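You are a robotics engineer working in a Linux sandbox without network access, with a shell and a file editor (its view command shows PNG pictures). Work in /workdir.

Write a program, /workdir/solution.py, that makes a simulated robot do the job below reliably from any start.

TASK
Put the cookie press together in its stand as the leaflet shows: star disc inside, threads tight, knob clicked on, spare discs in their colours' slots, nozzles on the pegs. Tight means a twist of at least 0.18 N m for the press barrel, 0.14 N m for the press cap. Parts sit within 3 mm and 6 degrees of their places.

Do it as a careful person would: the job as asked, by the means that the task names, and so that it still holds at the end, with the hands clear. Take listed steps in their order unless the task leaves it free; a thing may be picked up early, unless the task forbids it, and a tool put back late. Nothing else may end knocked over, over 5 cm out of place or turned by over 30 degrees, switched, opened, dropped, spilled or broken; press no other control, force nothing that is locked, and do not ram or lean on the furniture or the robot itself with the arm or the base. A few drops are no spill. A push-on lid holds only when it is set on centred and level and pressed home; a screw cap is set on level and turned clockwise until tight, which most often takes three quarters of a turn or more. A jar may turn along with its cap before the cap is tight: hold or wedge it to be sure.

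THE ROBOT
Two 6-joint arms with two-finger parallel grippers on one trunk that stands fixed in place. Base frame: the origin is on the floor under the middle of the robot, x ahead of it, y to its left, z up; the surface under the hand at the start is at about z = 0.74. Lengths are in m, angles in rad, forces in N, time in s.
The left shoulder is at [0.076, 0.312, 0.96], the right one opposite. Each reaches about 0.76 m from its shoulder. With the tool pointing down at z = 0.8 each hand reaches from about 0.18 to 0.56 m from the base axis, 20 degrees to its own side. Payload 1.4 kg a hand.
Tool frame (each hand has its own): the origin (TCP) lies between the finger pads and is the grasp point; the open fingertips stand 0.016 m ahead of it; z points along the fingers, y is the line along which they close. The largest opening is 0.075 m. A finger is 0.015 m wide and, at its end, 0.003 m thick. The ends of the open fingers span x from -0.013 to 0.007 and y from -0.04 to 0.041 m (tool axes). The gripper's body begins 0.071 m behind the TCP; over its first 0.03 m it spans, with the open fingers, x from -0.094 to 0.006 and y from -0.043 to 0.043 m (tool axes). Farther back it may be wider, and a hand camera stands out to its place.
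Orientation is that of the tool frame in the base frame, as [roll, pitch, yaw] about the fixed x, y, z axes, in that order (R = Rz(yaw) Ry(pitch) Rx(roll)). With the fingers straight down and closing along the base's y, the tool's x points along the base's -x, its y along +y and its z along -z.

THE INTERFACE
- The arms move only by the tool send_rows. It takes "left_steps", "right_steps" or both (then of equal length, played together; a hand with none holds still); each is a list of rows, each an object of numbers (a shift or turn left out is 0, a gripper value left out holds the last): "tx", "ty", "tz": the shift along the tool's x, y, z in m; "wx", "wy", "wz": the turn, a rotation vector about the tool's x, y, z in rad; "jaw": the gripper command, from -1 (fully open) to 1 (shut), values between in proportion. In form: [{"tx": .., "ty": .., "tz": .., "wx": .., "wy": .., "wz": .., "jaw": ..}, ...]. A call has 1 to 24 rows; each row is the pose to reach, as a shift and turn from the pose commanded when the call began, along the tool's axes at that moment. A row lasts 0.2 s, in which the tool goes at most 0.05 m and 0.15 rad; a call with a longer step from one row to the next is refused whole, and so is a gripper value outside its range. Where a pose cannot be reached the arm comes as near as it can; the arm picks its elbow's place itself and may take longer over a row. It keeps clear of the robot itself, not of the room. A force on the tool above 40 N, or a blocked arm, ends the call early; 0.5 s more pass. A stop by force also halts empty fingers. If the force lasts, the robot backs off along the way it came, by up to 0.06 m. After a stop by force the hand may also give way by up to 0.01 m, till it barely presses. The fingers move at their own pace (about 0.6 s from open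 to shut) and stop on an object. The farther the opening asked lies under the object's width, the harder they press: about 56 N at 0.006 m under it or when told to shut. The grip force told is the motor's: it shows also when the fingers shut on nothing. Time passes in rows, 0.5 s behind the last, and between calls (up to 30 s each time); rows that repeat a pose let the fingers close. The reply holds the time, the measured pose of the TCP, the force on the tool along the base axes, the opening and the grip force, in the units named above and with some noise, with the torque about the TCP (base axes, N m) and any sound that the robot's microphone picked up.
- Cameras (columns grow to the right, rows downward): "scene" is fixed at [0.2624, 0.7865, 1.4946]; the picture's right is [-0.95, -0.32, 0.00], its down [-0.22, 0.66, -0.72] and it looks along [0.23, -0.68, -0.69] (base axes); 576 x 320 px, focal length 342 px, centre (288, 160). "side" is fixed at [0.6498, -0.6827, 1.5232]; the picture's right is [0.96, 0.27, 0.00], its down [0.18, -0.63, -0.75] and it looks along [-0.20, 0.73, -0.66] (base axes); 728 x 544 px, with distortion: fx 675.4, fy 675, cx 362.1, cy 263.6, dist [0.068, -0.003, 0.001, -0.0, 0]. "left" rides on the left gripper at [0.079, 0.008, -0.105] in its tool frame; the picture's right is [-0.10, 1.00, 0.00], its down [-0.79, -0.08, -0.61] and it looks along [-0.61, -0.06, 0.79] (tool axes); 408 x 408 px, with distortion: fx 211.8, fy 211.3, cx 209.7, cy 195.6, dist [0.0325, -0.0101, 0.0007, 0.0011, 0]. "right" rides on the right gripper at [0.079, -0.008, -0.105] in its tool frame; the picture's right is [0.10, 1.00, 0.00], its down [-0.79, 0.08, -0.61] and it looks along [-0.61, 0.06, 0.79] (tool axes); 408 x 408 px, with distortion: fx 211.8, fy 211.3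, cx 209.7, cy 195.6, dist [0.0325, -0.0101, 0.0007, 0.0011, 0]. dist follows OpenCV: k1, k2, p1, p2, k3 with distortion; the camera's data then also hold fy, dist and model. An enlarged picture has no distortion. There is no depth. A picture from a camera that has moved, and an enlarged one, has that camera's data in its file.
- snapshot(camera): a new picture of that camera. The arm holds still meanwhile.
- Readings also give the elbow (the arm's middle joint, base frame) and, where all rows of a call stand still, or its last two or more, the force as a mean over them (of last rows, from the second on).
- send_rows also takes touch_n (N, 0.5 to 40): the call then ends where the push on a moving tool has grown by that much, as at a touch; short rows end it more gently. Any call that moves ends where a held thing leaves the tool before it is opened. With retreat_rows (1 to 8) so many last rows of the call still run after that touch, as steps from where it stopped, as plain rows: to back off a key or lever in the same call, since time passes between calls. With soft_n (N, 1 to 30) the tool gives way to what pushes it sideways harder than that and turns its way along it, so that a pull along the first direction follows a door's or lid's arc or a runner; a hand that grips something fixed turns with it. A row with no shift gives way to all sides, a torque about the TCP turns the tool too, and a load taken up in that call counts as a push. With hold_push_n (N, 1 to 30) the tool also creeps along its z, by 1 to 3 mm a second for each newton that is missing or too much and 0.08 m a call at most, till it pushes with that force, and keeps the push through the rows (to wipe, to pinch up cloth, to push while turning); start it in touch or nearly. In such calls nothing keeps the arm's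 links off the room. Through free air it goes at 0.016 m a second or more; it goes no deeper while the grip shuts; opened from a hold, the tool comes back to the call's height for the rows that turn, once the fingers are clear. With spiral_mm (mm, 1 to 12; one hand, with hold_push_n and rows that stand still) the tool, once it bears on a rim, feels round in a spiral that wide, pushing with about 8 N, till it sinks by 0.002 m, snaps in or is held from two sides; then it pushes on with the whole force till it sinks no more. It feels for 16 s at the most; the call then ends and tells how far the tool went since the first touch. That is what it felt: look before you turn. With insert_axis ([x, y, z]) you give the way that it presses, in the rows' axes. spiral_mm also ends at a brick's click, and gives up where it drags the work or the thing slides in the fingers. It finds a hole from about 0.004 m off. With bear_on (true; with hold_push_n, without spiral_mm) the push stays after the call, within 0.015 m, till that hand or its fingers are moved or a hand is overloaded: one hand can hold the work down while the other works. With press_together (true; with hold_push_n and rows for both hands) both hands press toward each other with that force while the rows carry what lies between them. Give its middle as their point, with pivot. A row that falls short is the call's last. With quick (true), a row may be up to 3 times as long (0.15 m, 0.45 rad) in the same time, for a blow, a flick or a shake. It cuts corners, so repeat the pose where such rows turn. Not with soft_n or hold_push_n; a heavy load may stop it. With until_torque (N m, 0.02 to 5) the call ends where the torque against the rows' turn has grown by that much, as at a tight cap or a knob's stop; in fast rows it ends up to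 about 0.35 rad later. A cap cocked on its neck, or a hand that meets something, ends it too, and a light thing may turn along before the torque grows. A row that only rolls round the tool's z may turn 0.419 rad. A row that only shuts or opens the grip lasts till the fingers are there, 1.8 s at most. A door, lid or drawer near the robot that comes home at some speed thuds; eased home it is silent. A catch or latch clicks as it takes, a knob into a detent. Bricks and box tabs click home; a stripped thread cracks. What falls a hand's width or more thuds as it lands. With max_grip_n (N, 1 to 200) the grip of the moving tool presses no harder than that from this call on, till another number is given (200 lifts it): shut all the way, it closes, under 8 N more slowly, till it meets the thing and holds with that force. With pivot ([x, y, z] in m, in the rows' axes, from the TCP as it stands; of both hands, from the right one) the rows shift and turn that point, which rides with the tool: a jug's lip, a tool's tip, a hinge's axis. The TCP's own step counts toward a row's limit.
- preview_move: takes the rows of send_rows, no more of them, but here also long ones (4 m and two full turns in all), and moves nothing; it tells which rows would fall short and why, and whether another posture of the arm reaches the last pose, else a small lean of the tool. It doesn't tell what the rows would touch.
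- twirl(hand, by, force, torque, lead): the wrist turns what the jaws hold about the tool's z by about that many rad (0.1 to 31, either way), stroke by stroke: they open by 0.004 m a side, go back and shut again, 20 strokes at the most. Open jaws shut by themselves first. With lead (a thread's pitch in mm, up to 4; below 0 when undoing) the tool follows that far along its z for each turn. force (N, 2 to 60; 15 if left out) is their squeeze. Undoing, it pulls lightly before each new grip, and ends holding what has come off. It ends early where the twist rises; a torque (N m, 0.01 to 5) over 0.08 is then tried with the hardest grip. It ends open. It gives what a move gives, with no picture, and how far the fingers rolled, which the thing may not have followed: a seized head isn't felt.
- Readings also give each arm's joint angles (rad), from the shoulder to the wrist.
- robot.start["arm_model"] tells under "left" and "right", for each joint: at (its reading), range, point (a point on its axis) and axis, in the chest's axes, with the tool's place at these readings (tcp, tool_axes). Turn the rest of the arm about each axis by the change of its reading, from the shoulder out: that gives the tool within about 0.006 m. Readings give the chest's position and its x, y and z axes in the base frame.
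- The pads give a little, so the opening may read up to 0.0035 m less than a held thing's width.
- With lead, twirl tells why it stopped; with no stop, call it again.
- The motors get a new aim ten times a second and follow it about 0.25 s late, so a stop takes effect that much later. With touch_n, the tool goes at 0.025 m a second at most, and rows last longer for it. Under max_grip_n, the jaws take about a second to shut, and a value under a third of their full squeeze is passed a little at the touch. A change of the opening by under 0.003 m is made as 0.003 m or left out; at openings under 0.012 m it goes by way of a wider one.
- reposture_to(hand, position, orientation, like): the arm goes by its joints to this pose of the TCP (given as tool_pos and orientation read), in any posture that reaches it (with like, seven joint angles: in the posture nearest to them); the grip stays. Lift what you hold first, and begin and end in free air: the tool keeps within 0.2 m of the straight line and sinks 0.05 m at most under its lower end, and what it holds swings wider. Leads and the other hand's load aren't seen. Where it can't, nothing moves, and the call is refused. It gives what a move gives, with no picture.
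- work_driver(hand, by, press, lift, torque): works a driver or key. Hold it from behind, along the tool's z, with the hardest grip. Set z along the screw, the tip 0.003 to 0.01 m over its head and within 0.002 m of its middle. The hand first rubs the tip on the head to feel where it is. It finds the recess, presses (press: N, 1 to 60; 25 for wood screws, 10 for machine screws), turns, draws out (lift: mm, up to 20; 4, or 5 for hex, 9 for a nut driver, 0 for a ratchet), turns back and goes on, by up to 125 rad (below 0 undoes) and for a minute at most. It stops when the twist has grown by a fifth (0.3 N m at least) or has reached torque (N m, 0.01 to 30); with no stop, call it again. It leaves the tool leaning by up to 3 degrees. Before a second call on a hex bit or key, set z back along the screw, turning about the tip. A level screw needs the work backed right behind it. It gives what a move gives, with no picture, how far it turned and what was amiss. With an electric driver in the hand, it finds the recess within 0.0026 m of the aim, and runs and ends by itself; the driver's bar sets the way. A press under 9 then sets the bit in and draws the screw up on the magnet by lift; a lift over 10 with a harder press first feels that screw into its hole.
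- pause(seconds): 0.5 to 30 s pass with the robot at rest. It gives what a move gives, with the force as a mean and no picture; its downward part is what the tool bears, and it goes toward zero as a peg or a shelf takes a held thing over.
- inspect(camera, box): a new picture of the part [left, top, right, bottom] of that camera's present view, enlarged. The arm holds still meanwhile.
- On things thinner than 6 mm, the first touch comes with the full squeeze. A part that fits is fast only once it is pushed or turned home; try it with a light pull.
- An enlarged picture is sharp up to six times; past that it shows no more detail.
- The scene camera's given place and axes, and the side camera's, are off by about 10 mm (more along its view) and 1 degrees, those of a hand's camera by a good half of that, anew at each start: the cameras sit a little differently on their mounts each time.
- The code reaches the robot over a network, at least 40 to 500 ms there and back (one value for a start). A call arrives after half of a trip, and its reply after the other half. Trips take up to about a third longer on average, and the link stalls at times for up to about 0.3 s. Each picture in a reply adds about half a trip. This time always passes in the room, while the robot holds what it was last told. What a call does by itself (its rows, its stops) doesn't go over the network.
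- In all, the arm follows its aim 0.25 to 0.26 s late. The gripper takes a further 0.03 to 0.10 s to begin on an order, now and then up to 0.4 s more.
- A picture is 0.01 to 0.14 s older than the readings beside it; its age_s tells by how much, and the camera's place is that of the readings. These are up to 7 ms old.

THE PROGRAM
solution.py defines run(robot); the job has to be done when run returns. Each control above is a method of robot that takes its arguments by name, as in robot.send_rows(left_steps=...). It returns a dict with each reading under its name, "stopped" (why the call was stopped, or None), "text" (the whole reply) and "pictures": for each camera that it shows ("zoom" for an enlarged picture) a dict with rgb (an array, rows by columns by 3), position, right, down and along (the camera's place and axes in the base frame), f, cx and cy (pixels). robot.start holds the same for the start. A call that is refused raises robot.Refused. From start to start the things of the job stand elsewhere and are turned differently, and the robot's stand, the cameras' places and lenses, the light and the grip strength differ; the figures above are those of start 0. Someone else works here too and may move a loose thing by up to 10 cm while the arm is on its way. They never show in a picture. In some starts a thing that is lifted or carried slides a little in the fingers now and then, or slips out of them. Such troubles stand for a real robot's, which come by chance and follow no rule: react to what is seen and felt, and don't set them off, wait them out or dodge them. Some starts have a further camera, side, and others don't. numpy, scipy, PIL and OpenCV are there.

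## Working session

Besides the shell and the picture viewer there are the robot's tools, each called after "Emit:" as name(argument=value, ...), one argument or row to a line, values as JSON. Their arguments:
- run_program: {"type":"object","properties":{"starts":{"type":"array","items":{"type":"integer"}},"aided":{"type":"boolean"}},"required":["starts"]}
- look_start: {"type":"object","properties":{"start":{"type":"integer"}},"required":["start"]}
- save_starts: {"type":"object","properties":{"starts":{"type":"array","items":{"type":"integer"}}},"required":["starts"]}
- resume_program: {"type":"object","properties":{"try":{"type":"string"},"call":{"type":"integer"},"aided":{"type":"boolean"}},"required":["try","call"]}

Start 0 reads:
t: 0.0
left_tool_pos: [0.2482, 0.4788, 0.9623]
left_orientation: [3.131, -0.002, 3.141]
left_wrist_force: [0.1, -0.4, -0.2]
left_torque: [0.03, -0.01, 0.01]
left_gripper_width: 0.0749
left_gripper_force: 0.0
left_joint angles: [-0.651, 0.079, 0.0, 1.815, 1.243, 1.58, -0.651]
left_elbow: [0.092, 0.3249, 1.223]
right_tool_pos: [0.2767, -0.447, 0.9621]
right_orientation: [-3.133, -0.002, 3.138]
right_wrist_force: [-1.0, -0.2, 0.8]
right_torque: [0.01, 0.05, 0.03]
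right_gripper_width: 0.0749
right_gripper_force: 0.0
right_joint angles: [-0.51, 0.103, 0.0, 1.789, 1.248, 1.58, -0.506]
right_elbow: [0.1008, -0.3229, 1.2231]
chest position: [-0.0001, -0.0001, 0.9598]
chest axes: [[1.0, 0.0, 0.0], [0.0, 1.0, 0.0], [0.0, 0.0, 1.0]]
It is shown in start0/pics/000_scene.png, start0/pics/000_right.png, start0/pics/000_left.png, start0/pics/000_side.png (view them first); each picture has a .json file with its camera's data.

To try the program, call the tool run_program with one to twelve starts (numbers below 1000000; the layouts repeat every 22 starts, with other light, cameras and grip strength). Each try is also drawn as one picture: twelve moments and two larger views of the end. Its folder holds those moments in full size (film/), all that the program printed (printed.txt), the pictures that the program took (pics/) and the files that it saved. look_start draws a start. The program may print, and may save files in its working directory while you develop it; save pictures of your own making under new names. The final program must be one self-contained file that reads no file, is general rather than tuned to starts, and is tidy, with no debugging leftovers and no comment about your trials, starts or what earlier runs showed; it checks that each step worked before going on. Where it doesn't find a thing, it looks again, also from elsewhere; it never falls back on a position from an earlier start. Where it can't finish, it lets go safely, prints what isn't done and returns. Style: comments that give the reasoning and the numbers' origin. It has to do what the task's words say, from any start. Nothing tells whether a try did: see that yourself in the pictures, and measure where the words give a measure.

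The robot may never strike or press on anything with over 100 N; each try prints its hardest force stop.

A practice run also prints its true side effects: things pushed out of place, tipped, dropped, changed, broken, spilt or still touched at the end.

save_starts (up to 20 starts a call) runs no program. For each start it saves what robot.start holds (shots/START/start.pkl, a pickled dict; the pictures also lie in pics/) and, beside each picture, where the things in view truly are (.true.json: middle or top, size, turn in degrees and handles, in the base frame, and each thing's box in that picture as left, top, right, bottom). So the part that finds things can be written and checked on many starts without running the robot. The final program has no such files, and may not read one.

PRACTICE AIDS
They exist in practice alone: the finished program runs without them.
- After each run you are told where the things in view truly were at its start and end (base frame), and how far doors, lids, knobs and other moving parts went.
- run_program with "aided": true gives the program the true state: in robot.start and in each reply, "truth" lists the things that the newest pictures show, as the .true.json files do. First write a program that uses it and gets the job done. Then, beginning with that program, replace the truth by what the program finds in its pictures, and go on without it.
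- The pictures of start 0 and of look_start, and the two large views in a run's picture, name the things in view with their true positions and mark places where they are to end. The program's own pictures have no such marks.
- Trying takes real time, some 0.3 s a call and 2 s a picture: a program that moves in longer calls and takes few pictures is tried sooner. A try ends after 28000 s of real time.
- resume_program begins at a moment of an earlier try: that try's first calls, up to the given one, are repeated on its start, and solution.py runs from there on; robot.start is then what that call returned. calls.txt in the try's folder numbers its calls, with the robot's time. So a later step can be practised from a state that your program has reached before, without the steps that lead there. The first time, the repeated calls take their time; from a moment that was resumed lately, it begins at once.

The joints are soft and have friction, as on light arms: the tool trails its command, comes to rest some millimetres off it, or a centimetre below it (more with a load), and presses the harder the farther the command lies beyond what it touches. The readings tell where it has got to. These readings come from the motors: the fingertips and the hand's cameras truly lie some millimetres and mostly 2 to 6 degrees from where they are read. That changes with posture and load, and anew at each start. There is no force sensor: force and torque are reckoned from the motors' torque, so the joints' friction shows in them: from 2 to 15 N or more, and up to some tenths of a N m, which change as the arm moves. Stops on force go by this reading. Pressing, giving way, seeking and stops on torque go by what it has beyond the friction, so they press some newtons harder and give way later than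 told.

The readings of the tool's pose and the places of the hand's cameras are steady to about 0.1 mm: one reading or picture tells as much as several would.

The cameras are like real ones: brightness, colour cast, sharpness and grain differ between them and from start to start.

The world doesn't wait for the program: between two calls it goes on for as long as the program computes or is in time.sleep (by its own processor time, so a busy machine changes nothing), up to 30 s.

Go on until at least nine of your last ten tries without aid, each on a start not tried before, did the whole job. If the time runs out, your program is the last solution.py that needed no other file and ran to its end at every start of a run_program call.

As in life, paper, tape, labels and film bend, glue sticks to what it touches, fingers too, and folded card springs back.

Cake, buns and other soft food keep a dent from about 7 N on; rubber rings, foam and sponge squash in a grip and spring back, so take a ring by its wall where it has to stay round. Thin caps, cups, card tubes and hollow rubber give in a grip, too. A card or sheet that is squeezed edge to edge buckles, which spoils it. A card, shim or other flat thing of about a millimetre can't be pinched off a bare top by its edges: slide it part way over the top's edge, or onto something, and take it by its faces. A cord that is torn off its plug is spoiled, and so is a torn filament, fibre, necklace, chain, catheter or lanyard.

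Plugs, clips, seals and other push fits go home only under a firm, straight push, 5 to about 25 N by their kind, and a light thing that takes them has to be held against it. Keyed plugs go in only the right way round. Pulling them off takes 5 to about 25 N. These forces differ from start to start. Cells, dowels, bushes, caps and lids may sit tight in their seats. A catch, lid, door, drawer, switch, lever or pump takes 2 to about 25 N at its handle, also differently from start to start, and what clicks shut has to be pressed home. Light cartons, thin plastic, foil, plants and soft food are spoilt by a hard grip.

```bash
cd /workdir; ls -laR . | head -50; cat start0/pics/*.json; nproc; free -g; python3 -c "import cv2, numpy, scipy; print(cv2.__version__, numpy.__version__, scipy.__version__)"; pip list 2>/dev/null
```

```text
.:
total 16
drwxr-xr-x  4 agent agent 4096 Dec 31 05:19 .
drwxr-xr-x 22 root  root  4096 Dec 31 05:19 ..
drwxr-xr-x  2 agent agent 4096 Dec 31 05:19 pics
drwxr-xr-x  3 agent agent 4096 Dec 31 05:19 start0

./pics:
total 8
drwxr-xr-x 2 agent agent 4096 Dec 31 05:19 .
drwxr-xr-x 4 agent agent 4096 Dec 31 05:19 ..

./start0:
total 12
drwxr-xr-x 3 agent agent 4096 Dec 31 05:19 .
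drwxr-xr-x 4 agent agent 4096 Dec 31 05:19 ..
drwxr-xr-x 2 agent agent 4096 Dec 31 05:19 pics

./start0/pics:
total 1292
drwxr-xr-x 2 agent agent   4096 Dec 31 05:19 .
drwxr-xr-x 3 agent agent   4096 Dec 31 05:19 ..
-rw-r--r-- 1 agent agent    276 Jan  1  1970 000_left.json
-rw-r--r-- 1 agent agent 244023 Jan  1  1970 000_left.png
-rw-r--r-- 1 agent agent    277 Jan  1  1970 000_right.json
-rw-r--r-- 1 agent agent 187451 Jan  1  1970 000_right.png
-rw-r--r-- 1 agent agent    198 Jan  1  1970 000_scene.json
-rw-r--r-- 1 agent agent 264942 Jan  1  1970 000_scene.png
-rw-r--r-- 1 agent agent    271 Jan  1  1970 000_side.json
-rw-r--r-- 1 agent agent 594164 Jan  1  1970 000_side.png
{"position": [0.1706, 0.4851, 1.068], "right": [0.0964, 0.9953, 0.0093], "down": [0.7875, -0.0819, 0.6108], "along": [0.6087, -0.0515, -0.7917], "f": 211.8, "cx": 209.7, "cy": 195.6, "fy": 211.3, "dist": [0.0325, -0.0101, 0.0007, 0.0011, 0], "model": "radial", "age_s": 0.029}{"position": [0.1974, -0.4534, 1.0673], "right": [-0.0951, 0.9954, -0.009], "down": [0.7872, 0.0808, 0.6114], "along": [0.6092, 0.0511, -0.7913], "f": 211.8, "cx": 209.7, "cy": 195.6, "fy": 211.3, "dist": [0.0325, -0.0101, 0.0007, 0.0011, 0], "model": "radial", "age_s": 0.047}{"position": [0.2624, 0.7865, 1.4946], "right": [-0.9467, -0.3223, 0.0], "down": [-0.2235, 0.6565, -0.7204], "along": [0.2322, -0.682, -0.6935], "f": 341.9, "cx": 288.0, "cy": 160.0, "age_s": 0.074}{"position": [0.6498, -0.6827, 1.5232], "right": [0.9629, 0.2697, 0.0], "down": [0.1774, -0.6334, -0.7532], "along": [-0.2032, 0.7253, -0.6578], "f": 675.4, "cx": 362.1, "cy": 263.6, "fy": 675.0, "dist": [0.068, -0.003, 0.001, -0.0, 0], "model": "radial", "age_s": 0.095}2
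               total        used        free      shared  buff/cache   available
Mem:               3           0           3           0           0           3
Swap:              0           0           0
4.12.0 2.3.5 1.16.1
```

View /workdir/start0/pics/000_scene.png

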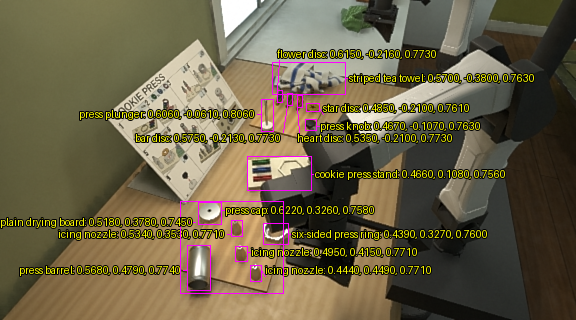

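View /workdir/start0/pics/000_side.png

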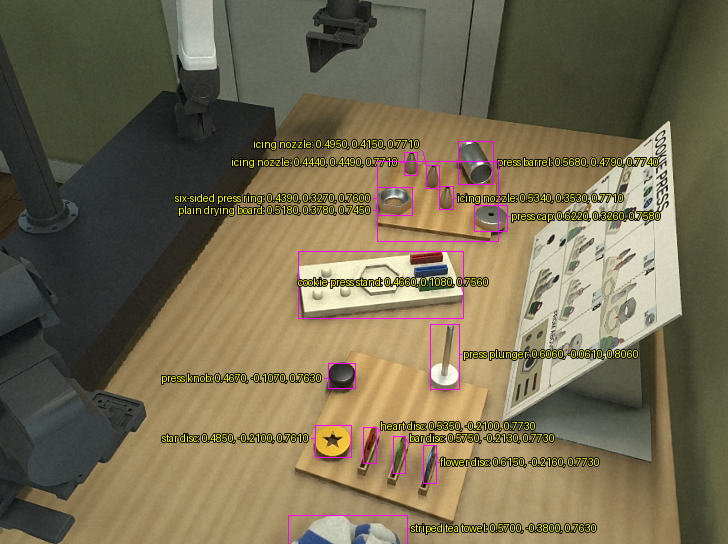

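View /workdir/start0/pics/000_left.png

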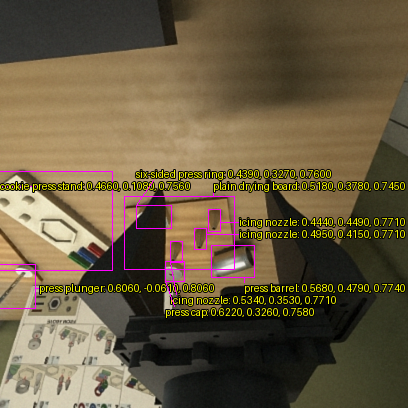

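View /workdir/start0/pics/000_right.png

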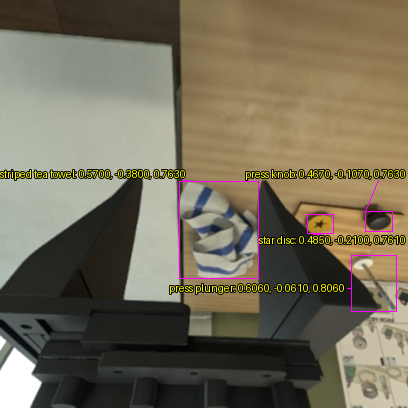

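Emit:
save_starts(
  starts=[0,1,2,3,4,5,6,7,8,9,10,11,12,13,14,15,16,17,18,19],
)

```text
shots/0: start.pkl, pics/000_scene.true.json, pics/000_right.true.json, pics/000_left.true.json, pics/000_side.true.json
shots/1: start.pkl, pics/000_scene.true.json, pics/000_right.true.json, pics/000_left.true.json, pics/000_side.true.json
shots/2: start.pkl, pics/000_scene.true.json, pics/000_right.true.json, pics/000_left.true.json, pics/000_side.true.json
shots/3: start.pkl, pics/000_scene.true.json, pics/000_right.true.json, pics/000_left.true.json, pics/000_side.true.json
shots/4: start.pkl, pics/000_scene.true.json, pics/000_right.true.json, pics/000_left.true.json, pics/000_side.true.json
shots/5: start.pkl, pics/000_scene.true.json, pics/000_right.true.json, pics/000_left.true.json, pics/000_side.true.json
shots/6: start.pkl, pics/000_scene.true.json, pics/000_right.true.json, pics/000_left.true.json, pics/000_side.true.json
shots/7: start.pkl, pics/000_scene.true.json, pics/000_right.true.json, pics/000_left.true.json, pics/000_side.true.json
shots/8: start.pkl, pics/000_scene.true.json, pics/000_right.true.json, pics/000_left.true.json, pics/000_side.true.json
shots/9: start.pkl, pics/000_scene.true.json, pics/000_right.true.json, pics/000_left.true.json, pics/000_side.true.json
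shots/10: start.pkl, pics/000_scene.true.json, pics/000_right.true.json, pics/000_left.true.json, pics/000_side.true.json
shots/11: start.pkl, pics/000_scene.true.json, pics/000_right.true.json, pics/000_left.true.json, pics/000_side.true.json
shots/12: start.pkl, pics/000_scene.true.json, pics/000_right.true.json, pics/000_left.true.json, pics/000_side.true.json
shots/13: start.pkl, pics/000_scene.true.json, pics/000_right.true.json, pics/000_left.true.json, pics/000_side.true.json
shots/14: start.pkl, pics/000_scene.true.json, pics/000_right.true.json, pics/000_left.true.json, pics/000_side.true.json
shots/15: start.pkl, pics/000_scene.true.json, pics/000_right.true.json, pics/000_left.true.json, pics/000_side.true.json
shots/16: start.pkl, pics/000_scene.true.json, pics/000_right.true.json, pics/000_left.true.json, pics/000_side.true.json
shots/17: start.pkl, pics/000_scene.true.json, pics/000_right.true.json, pics/000_left.true.json, pics/000_side.true.json
shots/18: start.pkl, pics/000_scene.true.json, pics/000_right.true.json, pics/000_left.true.json, pics/000_side.true.json
shots/19: start.pkl, pics/000_scene.true.json, pics/000_right.true.json, pics/000_left.true.json, pics/000_side.true.json
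```

```bash
cd /workdir; ls -R shots/0; cat shots/0/pics/000_side.true.json; python3 -c "
import pickle
d=pickle.load(open('shots/0/start.pkl','rb'))
for k,v in d.items():
    if k=='pictures':
        for c,p in v.items(): print(c,{a:(b if a!='rgb' else b.shape) for a,b in p.items()})
    else: print(k,':',v)
"
```

```text
shots/0:
pics
start.pkl

shots/0/pics:
000_left.json
000_left.png
000_left.true.json
000_right.json
000_right.png
000_right.true.json
000_scene.json
000_scene.png
000_scene.true.json
000_side.json
000_side.png
000_side.true.json
{"time_s": 0.0, "things": [{"name": "cookie press stand", "centre": [0.466, 0.108, 0.756], "size": [0.26, 0.11, 0.032], "yaw": 25.0, "tilt": 0, "foot_top_z": [0.74, 0.772], "box": [298, 251, 463, 318]}, {"name": "six-sided press ring", "centre": [0.439, 0.327, 0.76], "size": [0.067, 0.058, 0.02], "yaw": -178.0, "tilt": 0, "foot_top_z": [0.75, 0.77], "box": [377, 187, 412, 215]}, {"name": "star disc", "centre": [0.485, -0.21, 0.761], "size": [0.047, 0.047, 0.002], "yaw": 106.0, "tilt": 0, "foot_top_z": [0.76, 0.762], "box": [315, 425, 351, 457]}, {"name": "heart disc", "centre": [0.535, -0.21, 0.773], "size": [0.047, 0.047, 0.002], "yaw": 86.0, "tilt": 90, "foot_top_z": [0.747, 0.8], "box": [363, 427, 376, 463]}, {"name": "flower disc", "centre": [0.615, -0.216, 0.773], "size": [0.047, 0.047, 0.002], "yaw": 86.0, "tilt": 90, "foot_top_z": [0.747, 0.8], "box": [423, 445, 436, 483]}, {"name": "bar disc", "centre": [0.575, -0.213, 0.773], "size": [0.047, 0.047, 0.002], "yaw": 86.0, "tilt": 90, "foot_top_z": [0.747, 0.8], "box": [393, 436, 405, 473]}, {"name": "press plunger", "centre": [0.606, -0.061, 0.806], "size": [0.041, 0.041, 0.113], "yaw": 175.0, "tilt": 0, "foot_top_z": [0.75, 0.863], "box": [430, 324, 459, 389]}, {"name":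 "icing nozzle", "centre": [0.444, 0.449, 0.771], "size": [0.025, 0.024, 0.042], "yaw": 94.0, "tilt": 0, "foot_top_z": [0.75, 0.792], "box": [404, 152, 417, 175]}, {"name": "icing nozzle", "centre": [0.534, 0.353, 0.771], "size": [0.025, 0.024, 0.042], "yaw": -140.0, "tilt": 0, "foot_top_z": [0.75, 0.792], "box": [439, 186, 453, 209]}, {"name": "icing nozzle", "centre": [0.495, 0.415, 0.771], "size": [0.025, 0.024, 0.042], "yaw": -91.0, "tilt": 0, "foot_top_z": [0.75, 0.792], "box": [426, 165, 439, 188]}, {"name": "press barrel", "centre": [0.568, 0.479, 0.774], "size": [0.048, 0.048, 0.085], "yaw": -144.0, "tilt": 90, "foot_top_z": [0.75, 0.798], "box": [458, 141, 493, 184]}, {"name": "press cap", "centre": [0.622, 0.326, 0.758], "size": [0.058, 0.058, 0.017], "yaw": 102.0, "tilt": 0, "foot_top_z": [0.75, 0.767], "box": [474, 205, 507, 231]}, {"name": "press knob", "centre": [0.467, -0.107, 0.763], "size": [0.038, 0.038, 0.026], "yaw": 100.0, "tilt": 0, "foot_top_z": [0.75, 0.776], "box": [328, 363, 355, 388]}, {"name": "plain drying board", "centre": [0.518, 0.378, 0.745], "size": [0.21, 0.21, 0.01], "yaw": -86.0, "tilt": 0, "foot_top_z": [0.74, 0.75], "box": [377, 161, 498, 241]}, {"name": "striped tea towel", "centre": [0.57, -0.38, 0.763], "corners": [[0.439, -0.408, 0.741], [0.414, -0.469, 0.741], [0.689, -0.376, 0.755], [0.68, -0.32, 0.749]], "top_z": 0.805, "own_corners": [[0.57, -0.412, 0.741], [0.68, -0.32, 0.749], [0.567, -0.325, 0.779], [0.414, -0.469, 0.741]], "lies_open": 0.21, "box": [288, 515, 407, 547]}]}stopped : None
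text : t: 0.0
left_tool_pos: [0.2482, 0.4788, 0.9623]
left_orientation: [3.131, -0.002, 3.141]
left_wrist_force: [0.1, -0.4, -0.2]
left_torque: [0.03, -0.01, 0.01]
left_gripper_width: 0.0749
left_gripper_force: 0.0
left_joint angles: [-0.651, 0.079, 0.0, 1.815, 1.243, 1.58, -0.651]
left_elbow: [0.092, 0.3249, 1.223]
right_tool_pos: [0.2767, -0.447, 0.9621]
right_orientation: [-3.133, -0.002, 3.138]
right_wrist_force: [-1.0, -0.2, 0.8]
right_torque: [0.01, 0.05, 0.03]
right_gripper_width: 0.0749
right_gripper_force: 0.0
right_joint angles: [-0.51, 0.103, 0.0, 1.789, 1.248, 1.58, -0.506]
right_elbow: [0.1008, -0.3229, 1.2231]
chest position: [-0.0001, -0.0001, 0.9598]
chest axes: [[1.0, 0.0, 0.0], [0.0, 1.0, 0.0], [0.0, 0.0, 1.0]]
t : 0.0
left_tool_pos : [0.2482, 0.4788, 0.9623]
left_orientation : [3.131, -0.002, 3.141]
left_wrist_force : [0.1, -0.4, -0.2]
left_torque : [0.03, -0.01, 0.01]
left_gripper_width : 0.0749
left_gripper_force : 0.0
left_joint angles : [-0.651, 0.079, 0.0, 1.815, 1.243, 1.58, -0.651]
left_elbow : [0.092, 0.3249, 1.223]
right_tool_pos : [0.2767, -0.447, 0.9621]
right_orientation : [-3.133, -0.002, 3.138]
right_wrist_force : [-1.0, -0.2, 0.8]
right_torque : [0.01, 0.05, 0.03]
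right_gripper_width : 0.0749
right_gripper_force : 0.0
right_joint angles : [-0.51, 0.103, 0.0, 1.789, 1.248, 1.58, -0.506]
right_elbow : [0.1008, -0.3229, 1.2231]
chest position : [-0.0001, -0.0001, 0.9598]
chest axes : [[1.0, 0.0, 0.0], [0.0, 1.0, 0.0], [0.0, 0.0, 1.0]]
scene {'position': array([0.2624, 0.7865, 1.4946]), 'right': array([-0.9467, -0.3223,  0.    ]), 'down': array([-0.2235,  0.6565, -0.7204]), 'along': array([ 0.2322, -0.682 , -0.6935]), 'f': 341.9, 'cx': 288.0, 'cy': 160.0, 'age_s': 0.074, 'rgb': (320, 576, 3)}
right {'position': array([ 0.1974, -0.4534,  1.0673]), 'right': array([-0.0951,  0.9954, -0.009 ]), 'down': array([0.7872, 0.0808, 0.6114]), 'along': array([ 0.6092,  0.0511, -0.7913]), 'f': 211.8, 'cx': 209.7, 'cy': 195.6, 'fy': 211.3, 'dist': array([ 0.0325, -0.0101,  0.0007,  0.0011,  0.    ]), 'model': 'radial', 'age_s': 0.047, 'rgb': (408, 408, 3)}
left {'position': array([0.1706, 0.4851, 1.068 ]), 'right': array([0.0964, 0.9953, 0.0093]), 'down': array([ 0.7875, -0.0819,  0.6108]), 'along': array([ 0.6087, -0.0515, -0.7917]), 'f': 211.8, 'cx': 209.7, 'cy': 195.6, 'fy': 211.3, 'dist': array([ 0.0325, -0.0101,  0.0007,  0.0011,  0.    ]), 'model': 'radial', 'age_s': 0.029, 'rgb': (408, 408, 3)}
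side {'position': array([ 0.6498, -0.6827,  1.5232]), 'right': array([0.9629, 0.2697, 0.    ]), 'down': array([ 0.1774, -0.6334, -0.7532]), 'along': array([-0.2032,  0.7253, -0.6578]), 'f': 675.4, 'cx': 362.1, 'cy': 263.6, 'fy': 675.0, 'dist': array([ 0.068, -0.003,  0.001, -0.   ,  0.   ]), 'model': 'radial', 'age_s': 0.095, 'rgb': (544, 728, 3)}
arm_model : {'left': {'at': [-0.65118, 0.07837, 0.0, 1.81602, 1.24302, 1.5797, -0.65101], 'range': [[-2.58309, 3.01942], [-1.53589, 2.05949], [0.0, 0.0], [0.03491, 3.05433], [-1.53589, 1.53589], [0.03491, 3.10669], [-2.05949, 2.05949]], 'point': [[0.06, 0.3, -0.0409], [0.0759, 0.3121, 0.0], [0.0759, 0.3121, 0.0], [0.0924, 0.3246, 0.2632], [0.2923, 0.477, 0.2422], [0.3239, 0.5012, 0.1683], [0.2924, 0.4775, 0.1329]], 'axis': [[0.0, 0.0, -1.0], [-0.6062, 0.7954, 0.0], [0.0, 0.0, 0.0], [-0.6062, 0.7954, 0.0], [-0.6062, 0.7954, 0.0], [0.7953, 0.6061, 0.0041], [0.0021, -0.0096, 1.0]], 'slides': [False, False, False, False, False, False, False], 'tcp': [0.2482, 0.4788, 0.002], 'tool_axes': [[-1.0, -0.0002, 0.0021], [-0.0002, 1.0, 0.0096], [-0.0021, 0.0096, -1.0]]}, 'right': {'at': [-0.50929, 0.10332, 0.0, 1.78809, 1.24721, 1.57917, -0.50615], 'range': [[-2.58309, 3.01942], [-1.53589, 2.05949], [0.0, 0.0], [0.03491, 3.05433], [-1.53589, 1.53589], [0.03491, 3.10669], [-2.05949, 2.05949]], 'point': [[0.06, -0.3, -0.0409], [0.0775, -0.3097, 0.0], [0.0775, -0.3097, 0.0], [0.1012, -0.323, 0.2626], [0.3208, -0.4456, 0.2423], [0.3554, -0.4649, 0.1684], [0.3209, -0.446, 0.133]], 'axis': [[0.0, 0.0, 1.0], [0.4875, 0.8731, 0.0], [0.0, 0.0, 0.0], [0.4875, 0.8731, 0.0], [0.4875, 0.8731, 0.0], [-0.8731, 0.4875, -0.003], [-0.0014, -0.0088, -1.0]], 'slides': [False, False, False, False, False, False, False], 'tcp': [0.2767, -0.447, 0.0021], 'tool_axes':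 [[-1.0, 0.0031, 0.0014], [0.0031, 1.0, -0.0088], [-0.0014, -0.0088, -1.0]]}}
```

Emit:
save_starts(
  starts=[20,21,22,23,24,25,26,27,28,29,30,31,32,33,34,35,36,37,38,39],
)

```text
shots/20: start.pkl, pics/000_scene.true.json, pics/000_right.true.json, pics/000_left.true.json, pics/000_side.true.json
shots/21: start.pkl, pics/000_scene.true.json, pics/000_right.true.json, pics/000_left.true.json, pics/000_side.true.json
shots/22: start.pkl, pics/000_scene.true.json, pics/000_right.true.json, pics/000_left.true.json, pics/000_side.true.json
shots/23: start.pkl, pics/000_scene.true.json, pics/000_right.true.json, pics/000_left.true.json, pics/000_side.true.json
shots/24: start.pkl, pics/000_scene.true.json, pics/000_right.true.json, pics/000_left.true.json, pics/000_side.true.json
shots/25: start.pkl, pics/000_scene.true.json, pics/000_right.true.json, pics/000_left.true.json, pics/000_side.true.json
shots/26: start.pkl, pics/000_scene.true.json, pics/000_right.true.json, pics/000_left.true.json, pics/000_side.true.json
shots/27: start.pkl, pics/000_scene.true.json, pics/000_right.true.json, pics/000_left.true.json, pics/000_side.true.json
shots/28: start.pkl, pics/000_scene.true.json, pics/000_right.true.json, pics/000_left.true.json, pics/000_side.true.json
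shots/29: start.pkl, pics/000_scene.true.json, pics/000_right.true.json, pics/000_left.true.json, pics/000_side.true.json
shots/30: start.pkl, pics/000_scene.true.json, pics/000_right.true.json, pics/000_left.true.json, pics/000_side.true.json
shots/31: start.pkl, pics/000_scene.true.json, pics/000_right.true.json, pics/000_left.true.json, pics/000_side.true.json
shots/32: start.pkl, pics/000_scene.true.json, pics/000_right.true.json, pics/000_left.true.json, pics/000_side.true.json
shots/33: start.pkl, pics/000_scene.true.json, pics/000_right.true.json, pics/000_left.true.json, pics/000_side.true.json
shots/34: start.pkl, pics/000_scene.true.json, pics/000_right.true.json, pics/000_left.true.json, pics/000_side.true.json
shots/35: start.pkl, pics/000_scene.true.json, pics/000_right.true.json, pics/000_left.true.json, pics/000_side.true.json
shots/36: start.pkl, pics/000_scene.true.json, pics/000_right.true.json, pics/000_left.true.json, pics/000_side.true.json
shots/37: start.pkl, pics/000_scene.true.json, pics/000_right.true.json, pics/000_left.true.json, pics/000_side.true.json
shots/38: start.pkl, pics/000_scene.true.json, pics/000_right.true.json, pics/000_left.true.json, pics/000_side.true.json
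shots/39: start.pkl, pics/000_scene.true.json, pics/000_right.true.json, pics/000_left.true.json, pics/000_side.true.json
```

```bash
cd /workdir; mkdir -p dev; cat > dev/summ.py <<'E'
import json,glob,pickle,sys
def truth(s):
    T={}
    for f in sorted(glob.glob(f'/workdir/shots/{s}/pics/*.true.json')):
        for t in json.load(open(f))['things']:
            k=(t['name'],tuple(t.get('centre',t.get('top',[]))))
            T[k]=t
    return list(T.values())
if __name__=='__main__':
  for s in range(int(sys.argv[1]),int(sys.argv[2])):
    d=pickle.load(open(f'shots/{s}/start.pkl','rb'))
    T=truth(s)
    o=[]
    for t in sorted(T,key=lambda t:t['name']):
        n=t['name'].replace('press ','').replace('cookie ','').replace('six-sided ','').replace('icing nozzle','nz').replace(' disc','').replace('plain drying ','')
        c=t.get('centre')
        o.append(f"{n}({c[0]*100:.0f},{c[1]*100:.0f}"+(f",y{t['yaw']:.0f}" if n in('stand','barrel','bar','board') else '')+(f",t{t['tilt']:.0f}" if t.get('tilt',0) and n not in ('bar','heart','flower') else '')+")")
    print(s,'side' in d,' '.join(o))
E
python3 dev/summ.py 0 24
```

```text
0 False bar(57,-21,y86) stand(47,11,y25) flower(62,-22) heart(54,-21) nz(44,45) nz(53,35) nz(50,42) board(52,38,y-86) barrel(57,48,y-144,t90) cap(62,33) knob(47,-11) plunger(61,-6) ring(44,33) star(48,-21) striped tea towel(57,-38)
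1 False bar(56,-26,y94) stand(59,6,y-94) flower(60,-26) heart(53,-26) nz(47,40) nz(46,34) nz(53,39) board(54,36,y-85) barrel(60,38,y36,t90) cap(57,28) knob(45,-13) plunger(56,-16) ring(47,27) slotted drying board(54,-20) star(48,-27) striped tea towel(57,-43)
2 False bar(54,-27,y82) stand(44,5,y15) flower(58,-28) heart(50,-26) nz(48,37) nz(58,34) nz(52,40) board(54,35,y-97) barrel(62,41,y163,t90) cap(58,27) knob(61,-30) plunger(62,-15) ring(47,30) slotted drying board(53,-21) star(45,-26) striped tea towel(57,-43)
3 False bar(56,-23,y94) stand(50,12,y-27) flower(60,-22) heart(52,-23) nz(68,38,t106) nz(55,45) nz(44,44) board(51,41,y-100) barrel(61,45,y-130,t90) cap(57,29,t17) knob(52,-11) plunger(34,-9,t99) ring(48,36) slotted drying board(54,-17) star(47,-24) striped tea towel(57,-38)
4 False bar(52,-21,y89) stand(46,11,y-52) flower(56,-21) heart(48,-21) nz(54,44) nz(51,49) nz(37,42,t106) board(54,39,y-90) barrel(62,42,y-136,t90) cap(60,31) knob(48,-11) plunger(58,-11) ring(48,33) slotted drying board(50,-16) star(43,-22) striped tea towel(57,-38)
5 False bar(50,-32,y91) stand(48,-2,y-163) flower(54,-32) heart(46,-32) nz(49,36) nz(45,31) nz(66,24,t106) board(53,30,y-90) barrel(60,41,y88,t103) cap(62,33) knob(59,-36) plunger(45,-22) ring(47,24) slotted drying board(48,-27) star(41,-32) striped tea towel(57,-48)
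6 False bar(53,-18,y97) stand(57,17,y104) flower(56,-17) heart(49,-18) nz(43,50) nz(52,55) nz(51,50) board(53,45,y-91) barrel(63,52,y-156,t90) cap(55,43) knob(45,-10) plunger(71,-16,t99) ring(45,43) slotted drying board(50,-12) star(44,-19) striped tea towel(57,-33)
7 False bar(56,-26,y94) stand(52,9,y142) flower(60,-26) heart(52,-26) nz(44,51,t106) nz(43,40) nz(53,43) board(53,34,y-90) barrel(61,44,y-165,t90) cap(58,32) knob(43,-4,t180) plunger(63,-11) ring(43,30) slotted drying board(54,-20) star(48,-27) striped tea towel(57,-43)
8 False bar(59,-28,y93) stand(55,6,y135) flower(63,-28) heart(55,-28) nz(45,41) nz(54,34) nz(50,40) board(53,35,y-77) barrel(56,43,y-79,t90) cap(63,32) knob(56,-20) plunger(50,-18) ring(55,25) star(50,-29) striped tea towel(57,-43)
9 False bar(54,-28,y94) stand(46,7,y29) flower(58,-28) heart(50,-29) nz(44,42) nz(42,37) nz(50,45) board(51,36,y-87) barrel(54,39,y-121,t90) cap(58,26) knob(57,-18) plunger(46,-5,t99) ring(46,29) slotted drying board(51,-23) star(45,-29)
10 False bar(57,-34,y84) stand(48,-3,y-6) flower(62,-34) heart(54,-33) nz(53,25) nz(43,27) nz(60,27) board(52,25,y-88) barrel(60,34,y-116,t90) cap(57,20) knob(48,-25) plunger(64,-26) ring(43,17) star(48,-33) striped tea towel(57,-53)
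11 False bar(58,-28,y85) stand(50,8,y142) flower(62,-28) heart(54,-27) nz(63,37) nz(45,37) nz(52,36) board(55,34,y-99) barrel(57,41,y-89,t90) cap(59,30) knob(49,-11) plunger(61,-13) ring(48,29) star(49,-27) striped tea towel(57,-43)
12 False bar(55,-31,y91) stand(48,4,y5) flower(59,-31) heart(51,-31) nz(37,37,t106) nz(51,40) nz(57,32) board(53,31,y-92) barrel(63,33,y169,t90) cap(57,22) knob(63,-26) plunger(53,-17) ring(44,28) slotted drying board(53,-25) star(46,-31) striped tea towel(57,-48)
13 False bar(55,-22,y93) stand(56,12,y-120) flower(59,-22) heart(51,-22) nz(57,30) nz(60,55,t106) nz(44,48) board(53,40,y-90) barrel(52,51,y95,t102) cap(64,40,t19) knob(62,-12) plunger(33,-10,t99) ring(53,40) slotted drying board(53,-16) star(46,-22) striped tea towel(57,-38)
14 False bar(52,-17,y84) stand(47,18,y-160) flower(56,-17) heart(48,-16) nz(45,51) nz(42,45) nz(68,44,t106) board(51,43,y-97) barrel(56,43,y-125,t90) cap(55,34) knob(44,-5) plunger(54,-5) ring(45,38) slotted drying board(51,-11) star(43,-16) striped tea towel(57,-33)
15 False bar(55,-22,y100) stand(45,7,y166) flower(59,-21) heart(51,-22) nz(42,49) nz(50,48) nz(55,47) board(53,42,y-87) barrel(61,50,y-143,t90) cap(63,38) knob(42,-12) plunger(60,-9) ring(47,33) slotted drying board(52,-16) star(46,-23) striped tea towel(57,-38)
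16 False bar(51,-32,y76) stand(53,3,y-2) flower(54,-33) heart(47,-31) nz(43,38,t2) nz(62,21) nz(64,27) board(54,30,y-85) barrel(62,39,y-155,t90) cap(55,27) knob(50,-25) plunger(57,-20) ring(46,22) slotted drying board(50,-27) star(42,-31)
17 False bar(54,-25,y91) stand(52,7,y-83) flower(58,-25) heart(50,-25) nz(44,43) nz(54,35) nz(62,36) board(52,34,y-82) barrel(55,43,y-54,t90) cap(58,27) knob(62,-26) plunger(61,-17) ring(42,31) slotted drying board(52,-19) star(45,-25) striped tea towel(57,-43)
18 False bar(53,-18,y85) stand(53,16,y104) flower(57,-19) heart(49,-18) nz(37,52,t106) nz(51,35) nz(57,34) board(52,45,y-93) barrel(52,45,y-121,t90) cap(62,41) knob(52,-8) plunger(60,-10) ring(44,38) slotted drying board(51,-13) star(44,-18) striped tea towel(57,-33)
19 False bar(55,-24,y85) stand(45,7,y-174) flower(59,-25) heart(51,-24) nz(50,41) nz(63,42) nz(58,36) board(52,34,y-90) barrel(62,27,y114,t90) cap(54,30) knob(54,-16) plunger(44,-13) ring(43,27) slotted drying board(54,-19) star(46,-24) striped tea towel(57,-43)
20 False bar(58,-21,y92) stand(49,6,y-10) flower(62,-20) heart(55,-21) nz(44,37) nz(46,42) nz(53,43) board(53,39,y-89) barrel(63,48,y-94,t90) cap(59,40) knob(47,-9) plunger(59,-9) ring(48,30) star(50,-21) striped tea towel(57,-38)
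21 False bar(50,-36,y95) stand(47,-4,y30) flower(54,-36) heart(46,-36) nz(52,33) nz(55,24) nz(42,30) board(52,24,y-87) barrel(62,29,y167,t90) cap(63,16,t17) knob(47,-29) plunger(56,-20) ring(44,19) slotted drying board(48,-31) star(42,-37) striped tea towel(57,-53)
22 False bar(57,-21,y86) stand(47,11,y25) flower(62,-22) heart(54,-21) nz(44,45) nz(53,35) nz(50,42) board(52,38,y-86) barrel(57,48,y-144,t90) cap(62,33) knob(47,-11) plunger(61,-6) ring(44,33) star(48,-21) striped tea towel(57,-38)
23 False bar(56,-26,y94) stand(59,6,y-94) flower(60,-26) heart(53,-26) nz(47,40) nz(46,34) nz(53,39) board(54,36,y-85) barrel(60,38,y36,t90) cap(57,28) knob(45,-13) plunger(56,-16) ring(47,27) star(48,-27) striped tea towel(57,-43)
```

```bash
cd /workdir; python3 -c "
import pickle,numpy as np,cv2
ims=[]
for s in range(12):
    d=pickle.load(open(f'shots/{s}/start.pkl','rb'))
    ims.append(d['scene']['rgb'])
print(set(i.shape for i in ims))
M=np.vstack([np.hstack(ims[i:i+3]) for i in range(0,12,3)])
cv2.imwrite('dev/m.png',M[...,::-1])
for s in range(0,40,2):
    d=pickle.load(open(f'shots/{s}/start.pkl','rb'))
    print(s,d['scene']['position'],d['scene']['f'],d['side']['position'] if 'side' in d else None,d['left_tool_pos'],d['right_tool_pos'],d['chest position'],d['left']['f'])
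"
```

```text
Traceback (most recent call last):
  File "<string>", line 6, in <module>
    ims.append(d['scene']['rgb'])
               ~^^^^^^^^^
KeyError: 'scene'
```

View /workdir/dev/m.png

```text
The path /workdir/dev/m.png does not exist. Please provide a valid path.
```

```bash
cd /workdir; python3 -c "
import pickle,numpy as np,cv2
ims=[]
for s in range(12):
    d=pickle.load(open(f'shots/{s}/start.pkl','rb'))['pictures']
    ims.append(d['scene']['rgb'])
print(set(i.shape for i in ims))
M=np.vstack([np.hstack(ims[i:i+3]) for i in range(0,12,3)])
cv2.imwrite('dev/m.png',M[...,::-1])
for s in range(0,40,1):
    D=pickle.load(open(f'shots/{s}/start.pkl','rb'));d=D['pictures']
    print(s,d['scene']['position'],d['scene']['f'],d['side']['position'] if 'side' in d else None,D['left_tool_pos'],D['chest position'],d['left']['f'])
"
```

```text
{(320, 576, 3)}
0 [0.2624 0.7865 1.4946] 341.9 [ 0.6498 -0.6827  1.5232] [0.2482, 0.4788, 0.9623] [-0.0001, -0.0001, 0.9598] 211.8
1 [-0.3026 -0.7344  2.0924] 439.6 [0.1248 0.8676 1.7945] [0.2661, 0.4617, 0.9613] [0.0, -0.0001, 0.9601] 211.8
2 [ 0.511  -1.1268  1.5608] 439.6 [0.0875 0.02   1.8005] [0.271, 0.4474, 0.9913] [0.0001, -0.0, 0.96] 211.8
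3 [ 0.8157 -0.5037  1.3849] 339.1 [-0.214  -0.7823  2.0908] [0.3299, 0.2184, 0.988] [-0.0, 0.0001, 0.9599] 211.8
4 [ 0.152  -0.5069  1.6478] 278.3 [0.5198 0.8544 1.9162] [0.2501, 0.4777, 0.9985] [-0.0, 0.0, 0.9599] 211.8
5 [0.4475 0.7868 1.4415] 331.9 [ 0.2234 -0.4921  1.6386] [0.2939, 0.4154, 1.0085] [0.0001, -0.0, 0.9601] 211.8
6 [ 0.0582 -0.6096  1.9883] 395.2 [ 0.6687 -0.7459  1.4544] [0.2384, 0.4848, 1.0268] [0.0001, 0.0001, 0.96] 211.8
7 [ 0.1412 -0.5027  1.6567] 279.8 [ 0.6641 -0.7457  1.4581] [0.2552, 0.4724, 0.9618] [0.0001, 0.0, 0.9599] 211.8
8 [ 0.2004 -0.5512  1.664 ] 387.9 [0.2589 0.6284 1.6061] [0.2693, 0.4528, 1.0163] [0.0001, 0.0, 0.96] 211.8
9 [0.5023 0.8277 1.3617] 338.7 [ 0.1179 -0.6105  1.3612] [0.2632, 0.465, 0.9837] [-0.0, -0.0001, 0.96] 211.8
10 [ 0.1501 -0.5617  1.6737] 417.9 [ 0.8211 -0.5301  1.673 ] [0.2878, 0.4203, 0.9612] [0.0001, -0.0001, 0.9599] 211.8
11 [ 0.6272 -0.769   1.458 ] 405.5 [0.3042 0.8924 1.2128] [0.2637, 0.4637, 0.9933] [0.0001, -0.0, 0.96] 211.8
12 [ 0.3922 -0.613   1.6519] 354.9 [0.2732 0.5874 1.6333] [0.2775, 0.4391, 0.9639] [-0.0001, -0.0, 0.96] 211.8
13 [ 0.0878 -0.419   1.7128] 279.6 [0.0163 0.749  1.9926] [0.2491, 0.4838, 0.9619] [-0.0002, -0.0, 0.9601] 211.8
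14 [ 0.6123 -0.8028  1.6057] 439.6 [-0.1458 -0.6666  2.1374] [0.3096, 0.2427, 1.0248] [-0.0001, 0.0, 0.96] 211.8
15 [0.2697 0.7368 1.5809] 326.7 [ 0.6338 -0.6368  1.5794] [0.2532, 0.4754, 0.9919] [0.0001, -0.0, 0.9601] 211.8
16 [0.6165 0.7764 1.3728] 331.8 [ 0.2515 -0.2388  1.7305] [0.2829, 0.4372, 0.962] [0.0, 0.0, 0.9599] 211.8
17 [ 0.6866 -0.7647  1.4635] 409.9 [-0.0048 -0.8632  1.7849] [0.2713, 0.4528, 0.9605] [0.0001, -0.0002, 0.96] 211.8
18 [0.7169 0.703  1.5975] 357.8 [-0.068  -0.5013  2.0023] [0.3469, 0.1905, 0.9636] [0.0001, -0.0, 0.9601] 211.8
19 [0.8213 0.5711 1.5415] 324.3 [0.0242 0.0961 2.1334] [0.2633, 0.4593, 0.9646] [-0.0, -0.0001, 0.9601] 211.8
20 [0.7719 0.7905 1.4505] 343.1 [0.0452 0.4543 1.686 ] [0.3368, 0.2045, 0.9635] [-0.0002, -0.0, 0.9598] 211.8
21 [ 0.1118 -0.4837  1.6947] 372.2 [0.5636 0.4922 1.6944] [0.2932, 0.4161, 1.0042] [0.0001, -0.0002, 0.96] 211.8
22 [0.6621 0.6193 1.663 ] 316.0 [-0.1009 -0.5791  1.9326] [0.3021, 0.1412, 1.001] [0.0002, 0.0001, 0.96] 211.8
23 [0.4667 0.7498 1.5073] 346.7 [-0.2504 -0.7336  1.722 ] [0.2659, 0.4615, 0.9616] [-0.0, -0.0001, 0.96] 211.8
24 [ 0.4564 -0.6248  1.6366] 345.6 [0.0864 0.7706 1.8996] [0.272, 0.4482, 1.0043] [-0.0, -0.0, 0.9601] 211.8
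25 [ 0.8073 -0.9129  1.7339] 439.6 [0.0869 0.9128 1.7926] [0.2484, 0.4855, 0.9936] [0.0001, 0.0002, 0.9599] 211.8
26 [ 0.5845 -0.6106  1.6063] 382.0 [-0.081  0.757  1.858] [0.2514, 0.4764, 0.9618] [0.0001, -0.0, 0.9598] 211.8
27 [0.6155 0.78   1.4222] 324.6 [-0.6085 -1.4426  2.1049] [0.2945, 0.4156, 0.9627] [0.0001, 0.0001, 0.96] 211.8
28 [ 0.2532 -0.4807  1.7109] 377.7 [-0.2908  0.9124  2.222 ] [0.2417, 0.4854, 1.0257] [0.0001, 0.0, 0.96] 211.8
29 [ 0.0709 -0.6082  2.002 ] 385.3 [0.7683 0.5237 1.7167] [0.2543, 0.4712, 0.962] [0.0001, 0.0, 0.9601] 211.8
30 [ 0.7988 -0.4672  1.5368] 315.3 [-0.0466 -0.6408  1.7811] [0.2711, 0.4559, 0.9618] [0.0, 0.0001, 0.96] 211.8
31 [ 0.4716 -0.4664  1.6176] 286.8 [-0.2265 -0.6592  2.2103] [0.2614, 0.4632, 0.9915] [-0.0, -0.0001, 0.96] 211.8
32 [ 0.2225 -0.7556  1.5174] 414.3 [ 0.8299 -0.7891  1.3975] [0.2891, 0.4211, 0.9609] [0.0, 0.0, 0.96] 211.8
33 [ 0.7007 -0.7946  1.3809] 426.6 [0.0942 0.2365 2.1412] [0.3501, 0.1832, 0.9638] [-0.0, -0.0002, 0.9602] 211.8
34 [ 0.1256 -0.4963  1.6607] 283.4 [0.7961 0.4993 1.6363] [0.2797, 0.4419, 0.9633] [-0.0, 0.0002, 0.9599] 211.8
35 [-0.0652  0.8549  1.8779] 439.6 [0.5977 0.7855 1.5787] [0.2484, 0.4824, 0.9627] [0.0, 0.0001, 0.96] 211.8
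36 [ 0.6279 -0.8325  1.8644] 439.6 [ 0.092  -0.4894  1.6107] [0.3322, 0.261, 1.0072] [0.0, 0.0001, 0.9599] 211.8
37 [ 0.7627 -0.7065  1.4454] 431.4 [0.1571 0.2775 1.8234] [0.2535, 0.4755, 1.0223] [0.0, -0.0001, 0.9598] 211.8
38 [0.2994 0.571  1.655 ] 339.0 [ 0.3578 -0.7981  1.472 ] [0.2813, 0.4348, 0.9612] [0.0, 0.0, 0.96] 211.8
39 [0.2283 0.7683 1.4125] 364.3 [ 0.6867 -0.6827  1.5641] [0.3015, 0.1463, 1.0081] [-0.0002, -0.0002, 0.96] 211.8
```

View /workdir/dev/m.png

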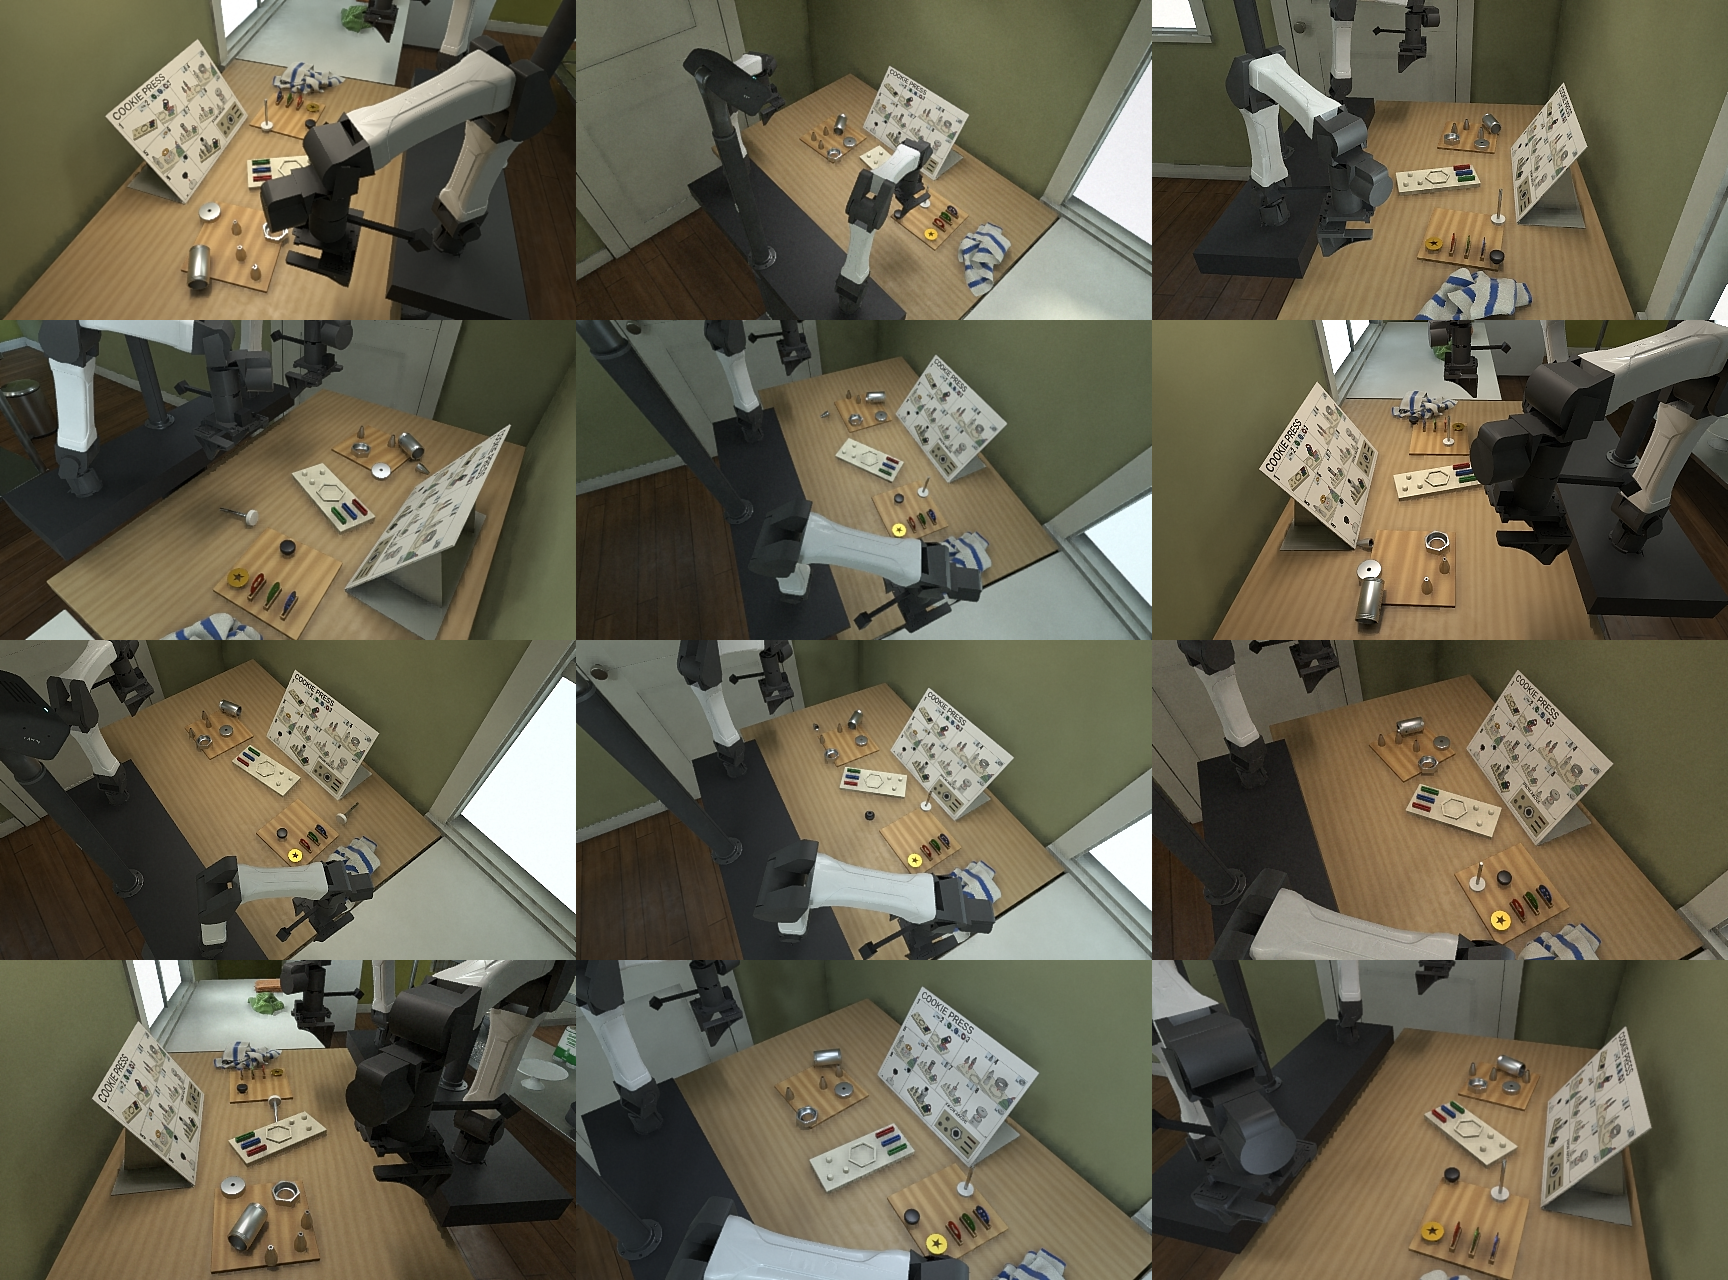

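```bash
cd /workdir; cat > solution.py <<'E'
import numpy as np, cv2, pickle
def proj(c,p):
    d=np.array(p)-c['position']; z=d@c['along']
    return np.array([c['cx']+c['f']*(d@c['right'])/z, c['cy']+c['f']*(d@c['down'])/z])
def run(robot):
    s=robot.start
    print([k for k in s]); print([m for m in dir(robot) if not m.startswith('_')])
    c=s['pictures']['side']
    def z(name,p,r,cam='side'):
        c=s['pictures'][cam]
        u=proj(c,p); k=c['f']*r/np.linalg.norm(np.array(p)-c['position'])
        o=robot.inspect(camera=cam,box=[int(u[0]-k),int(u[1]-k),int(u[0]+k),int(u[1]+k)])
        q=o['pictures']['zoom']
        print(name,k,o['t'] if 't' in o else None,{a:(b if a!='rgb' else b.shape) for a,b in q.items()})
        cv2.imwrite(name+'.png',q['rgb'][...,::-1])
        return o
    o=z('leaf',[0.74,0.05,0.88],0.2)
    print(o['text'])
    for t in s['truth']:
        print(t)
    for t in s['truth']:
        if t['name']=='cookie press stand': z('stand',t['centre'],0.14)
        if 'board' in t['name']: z(t['name'][:5],t['centre'],0.14)
E
```

```text
(no output)
```

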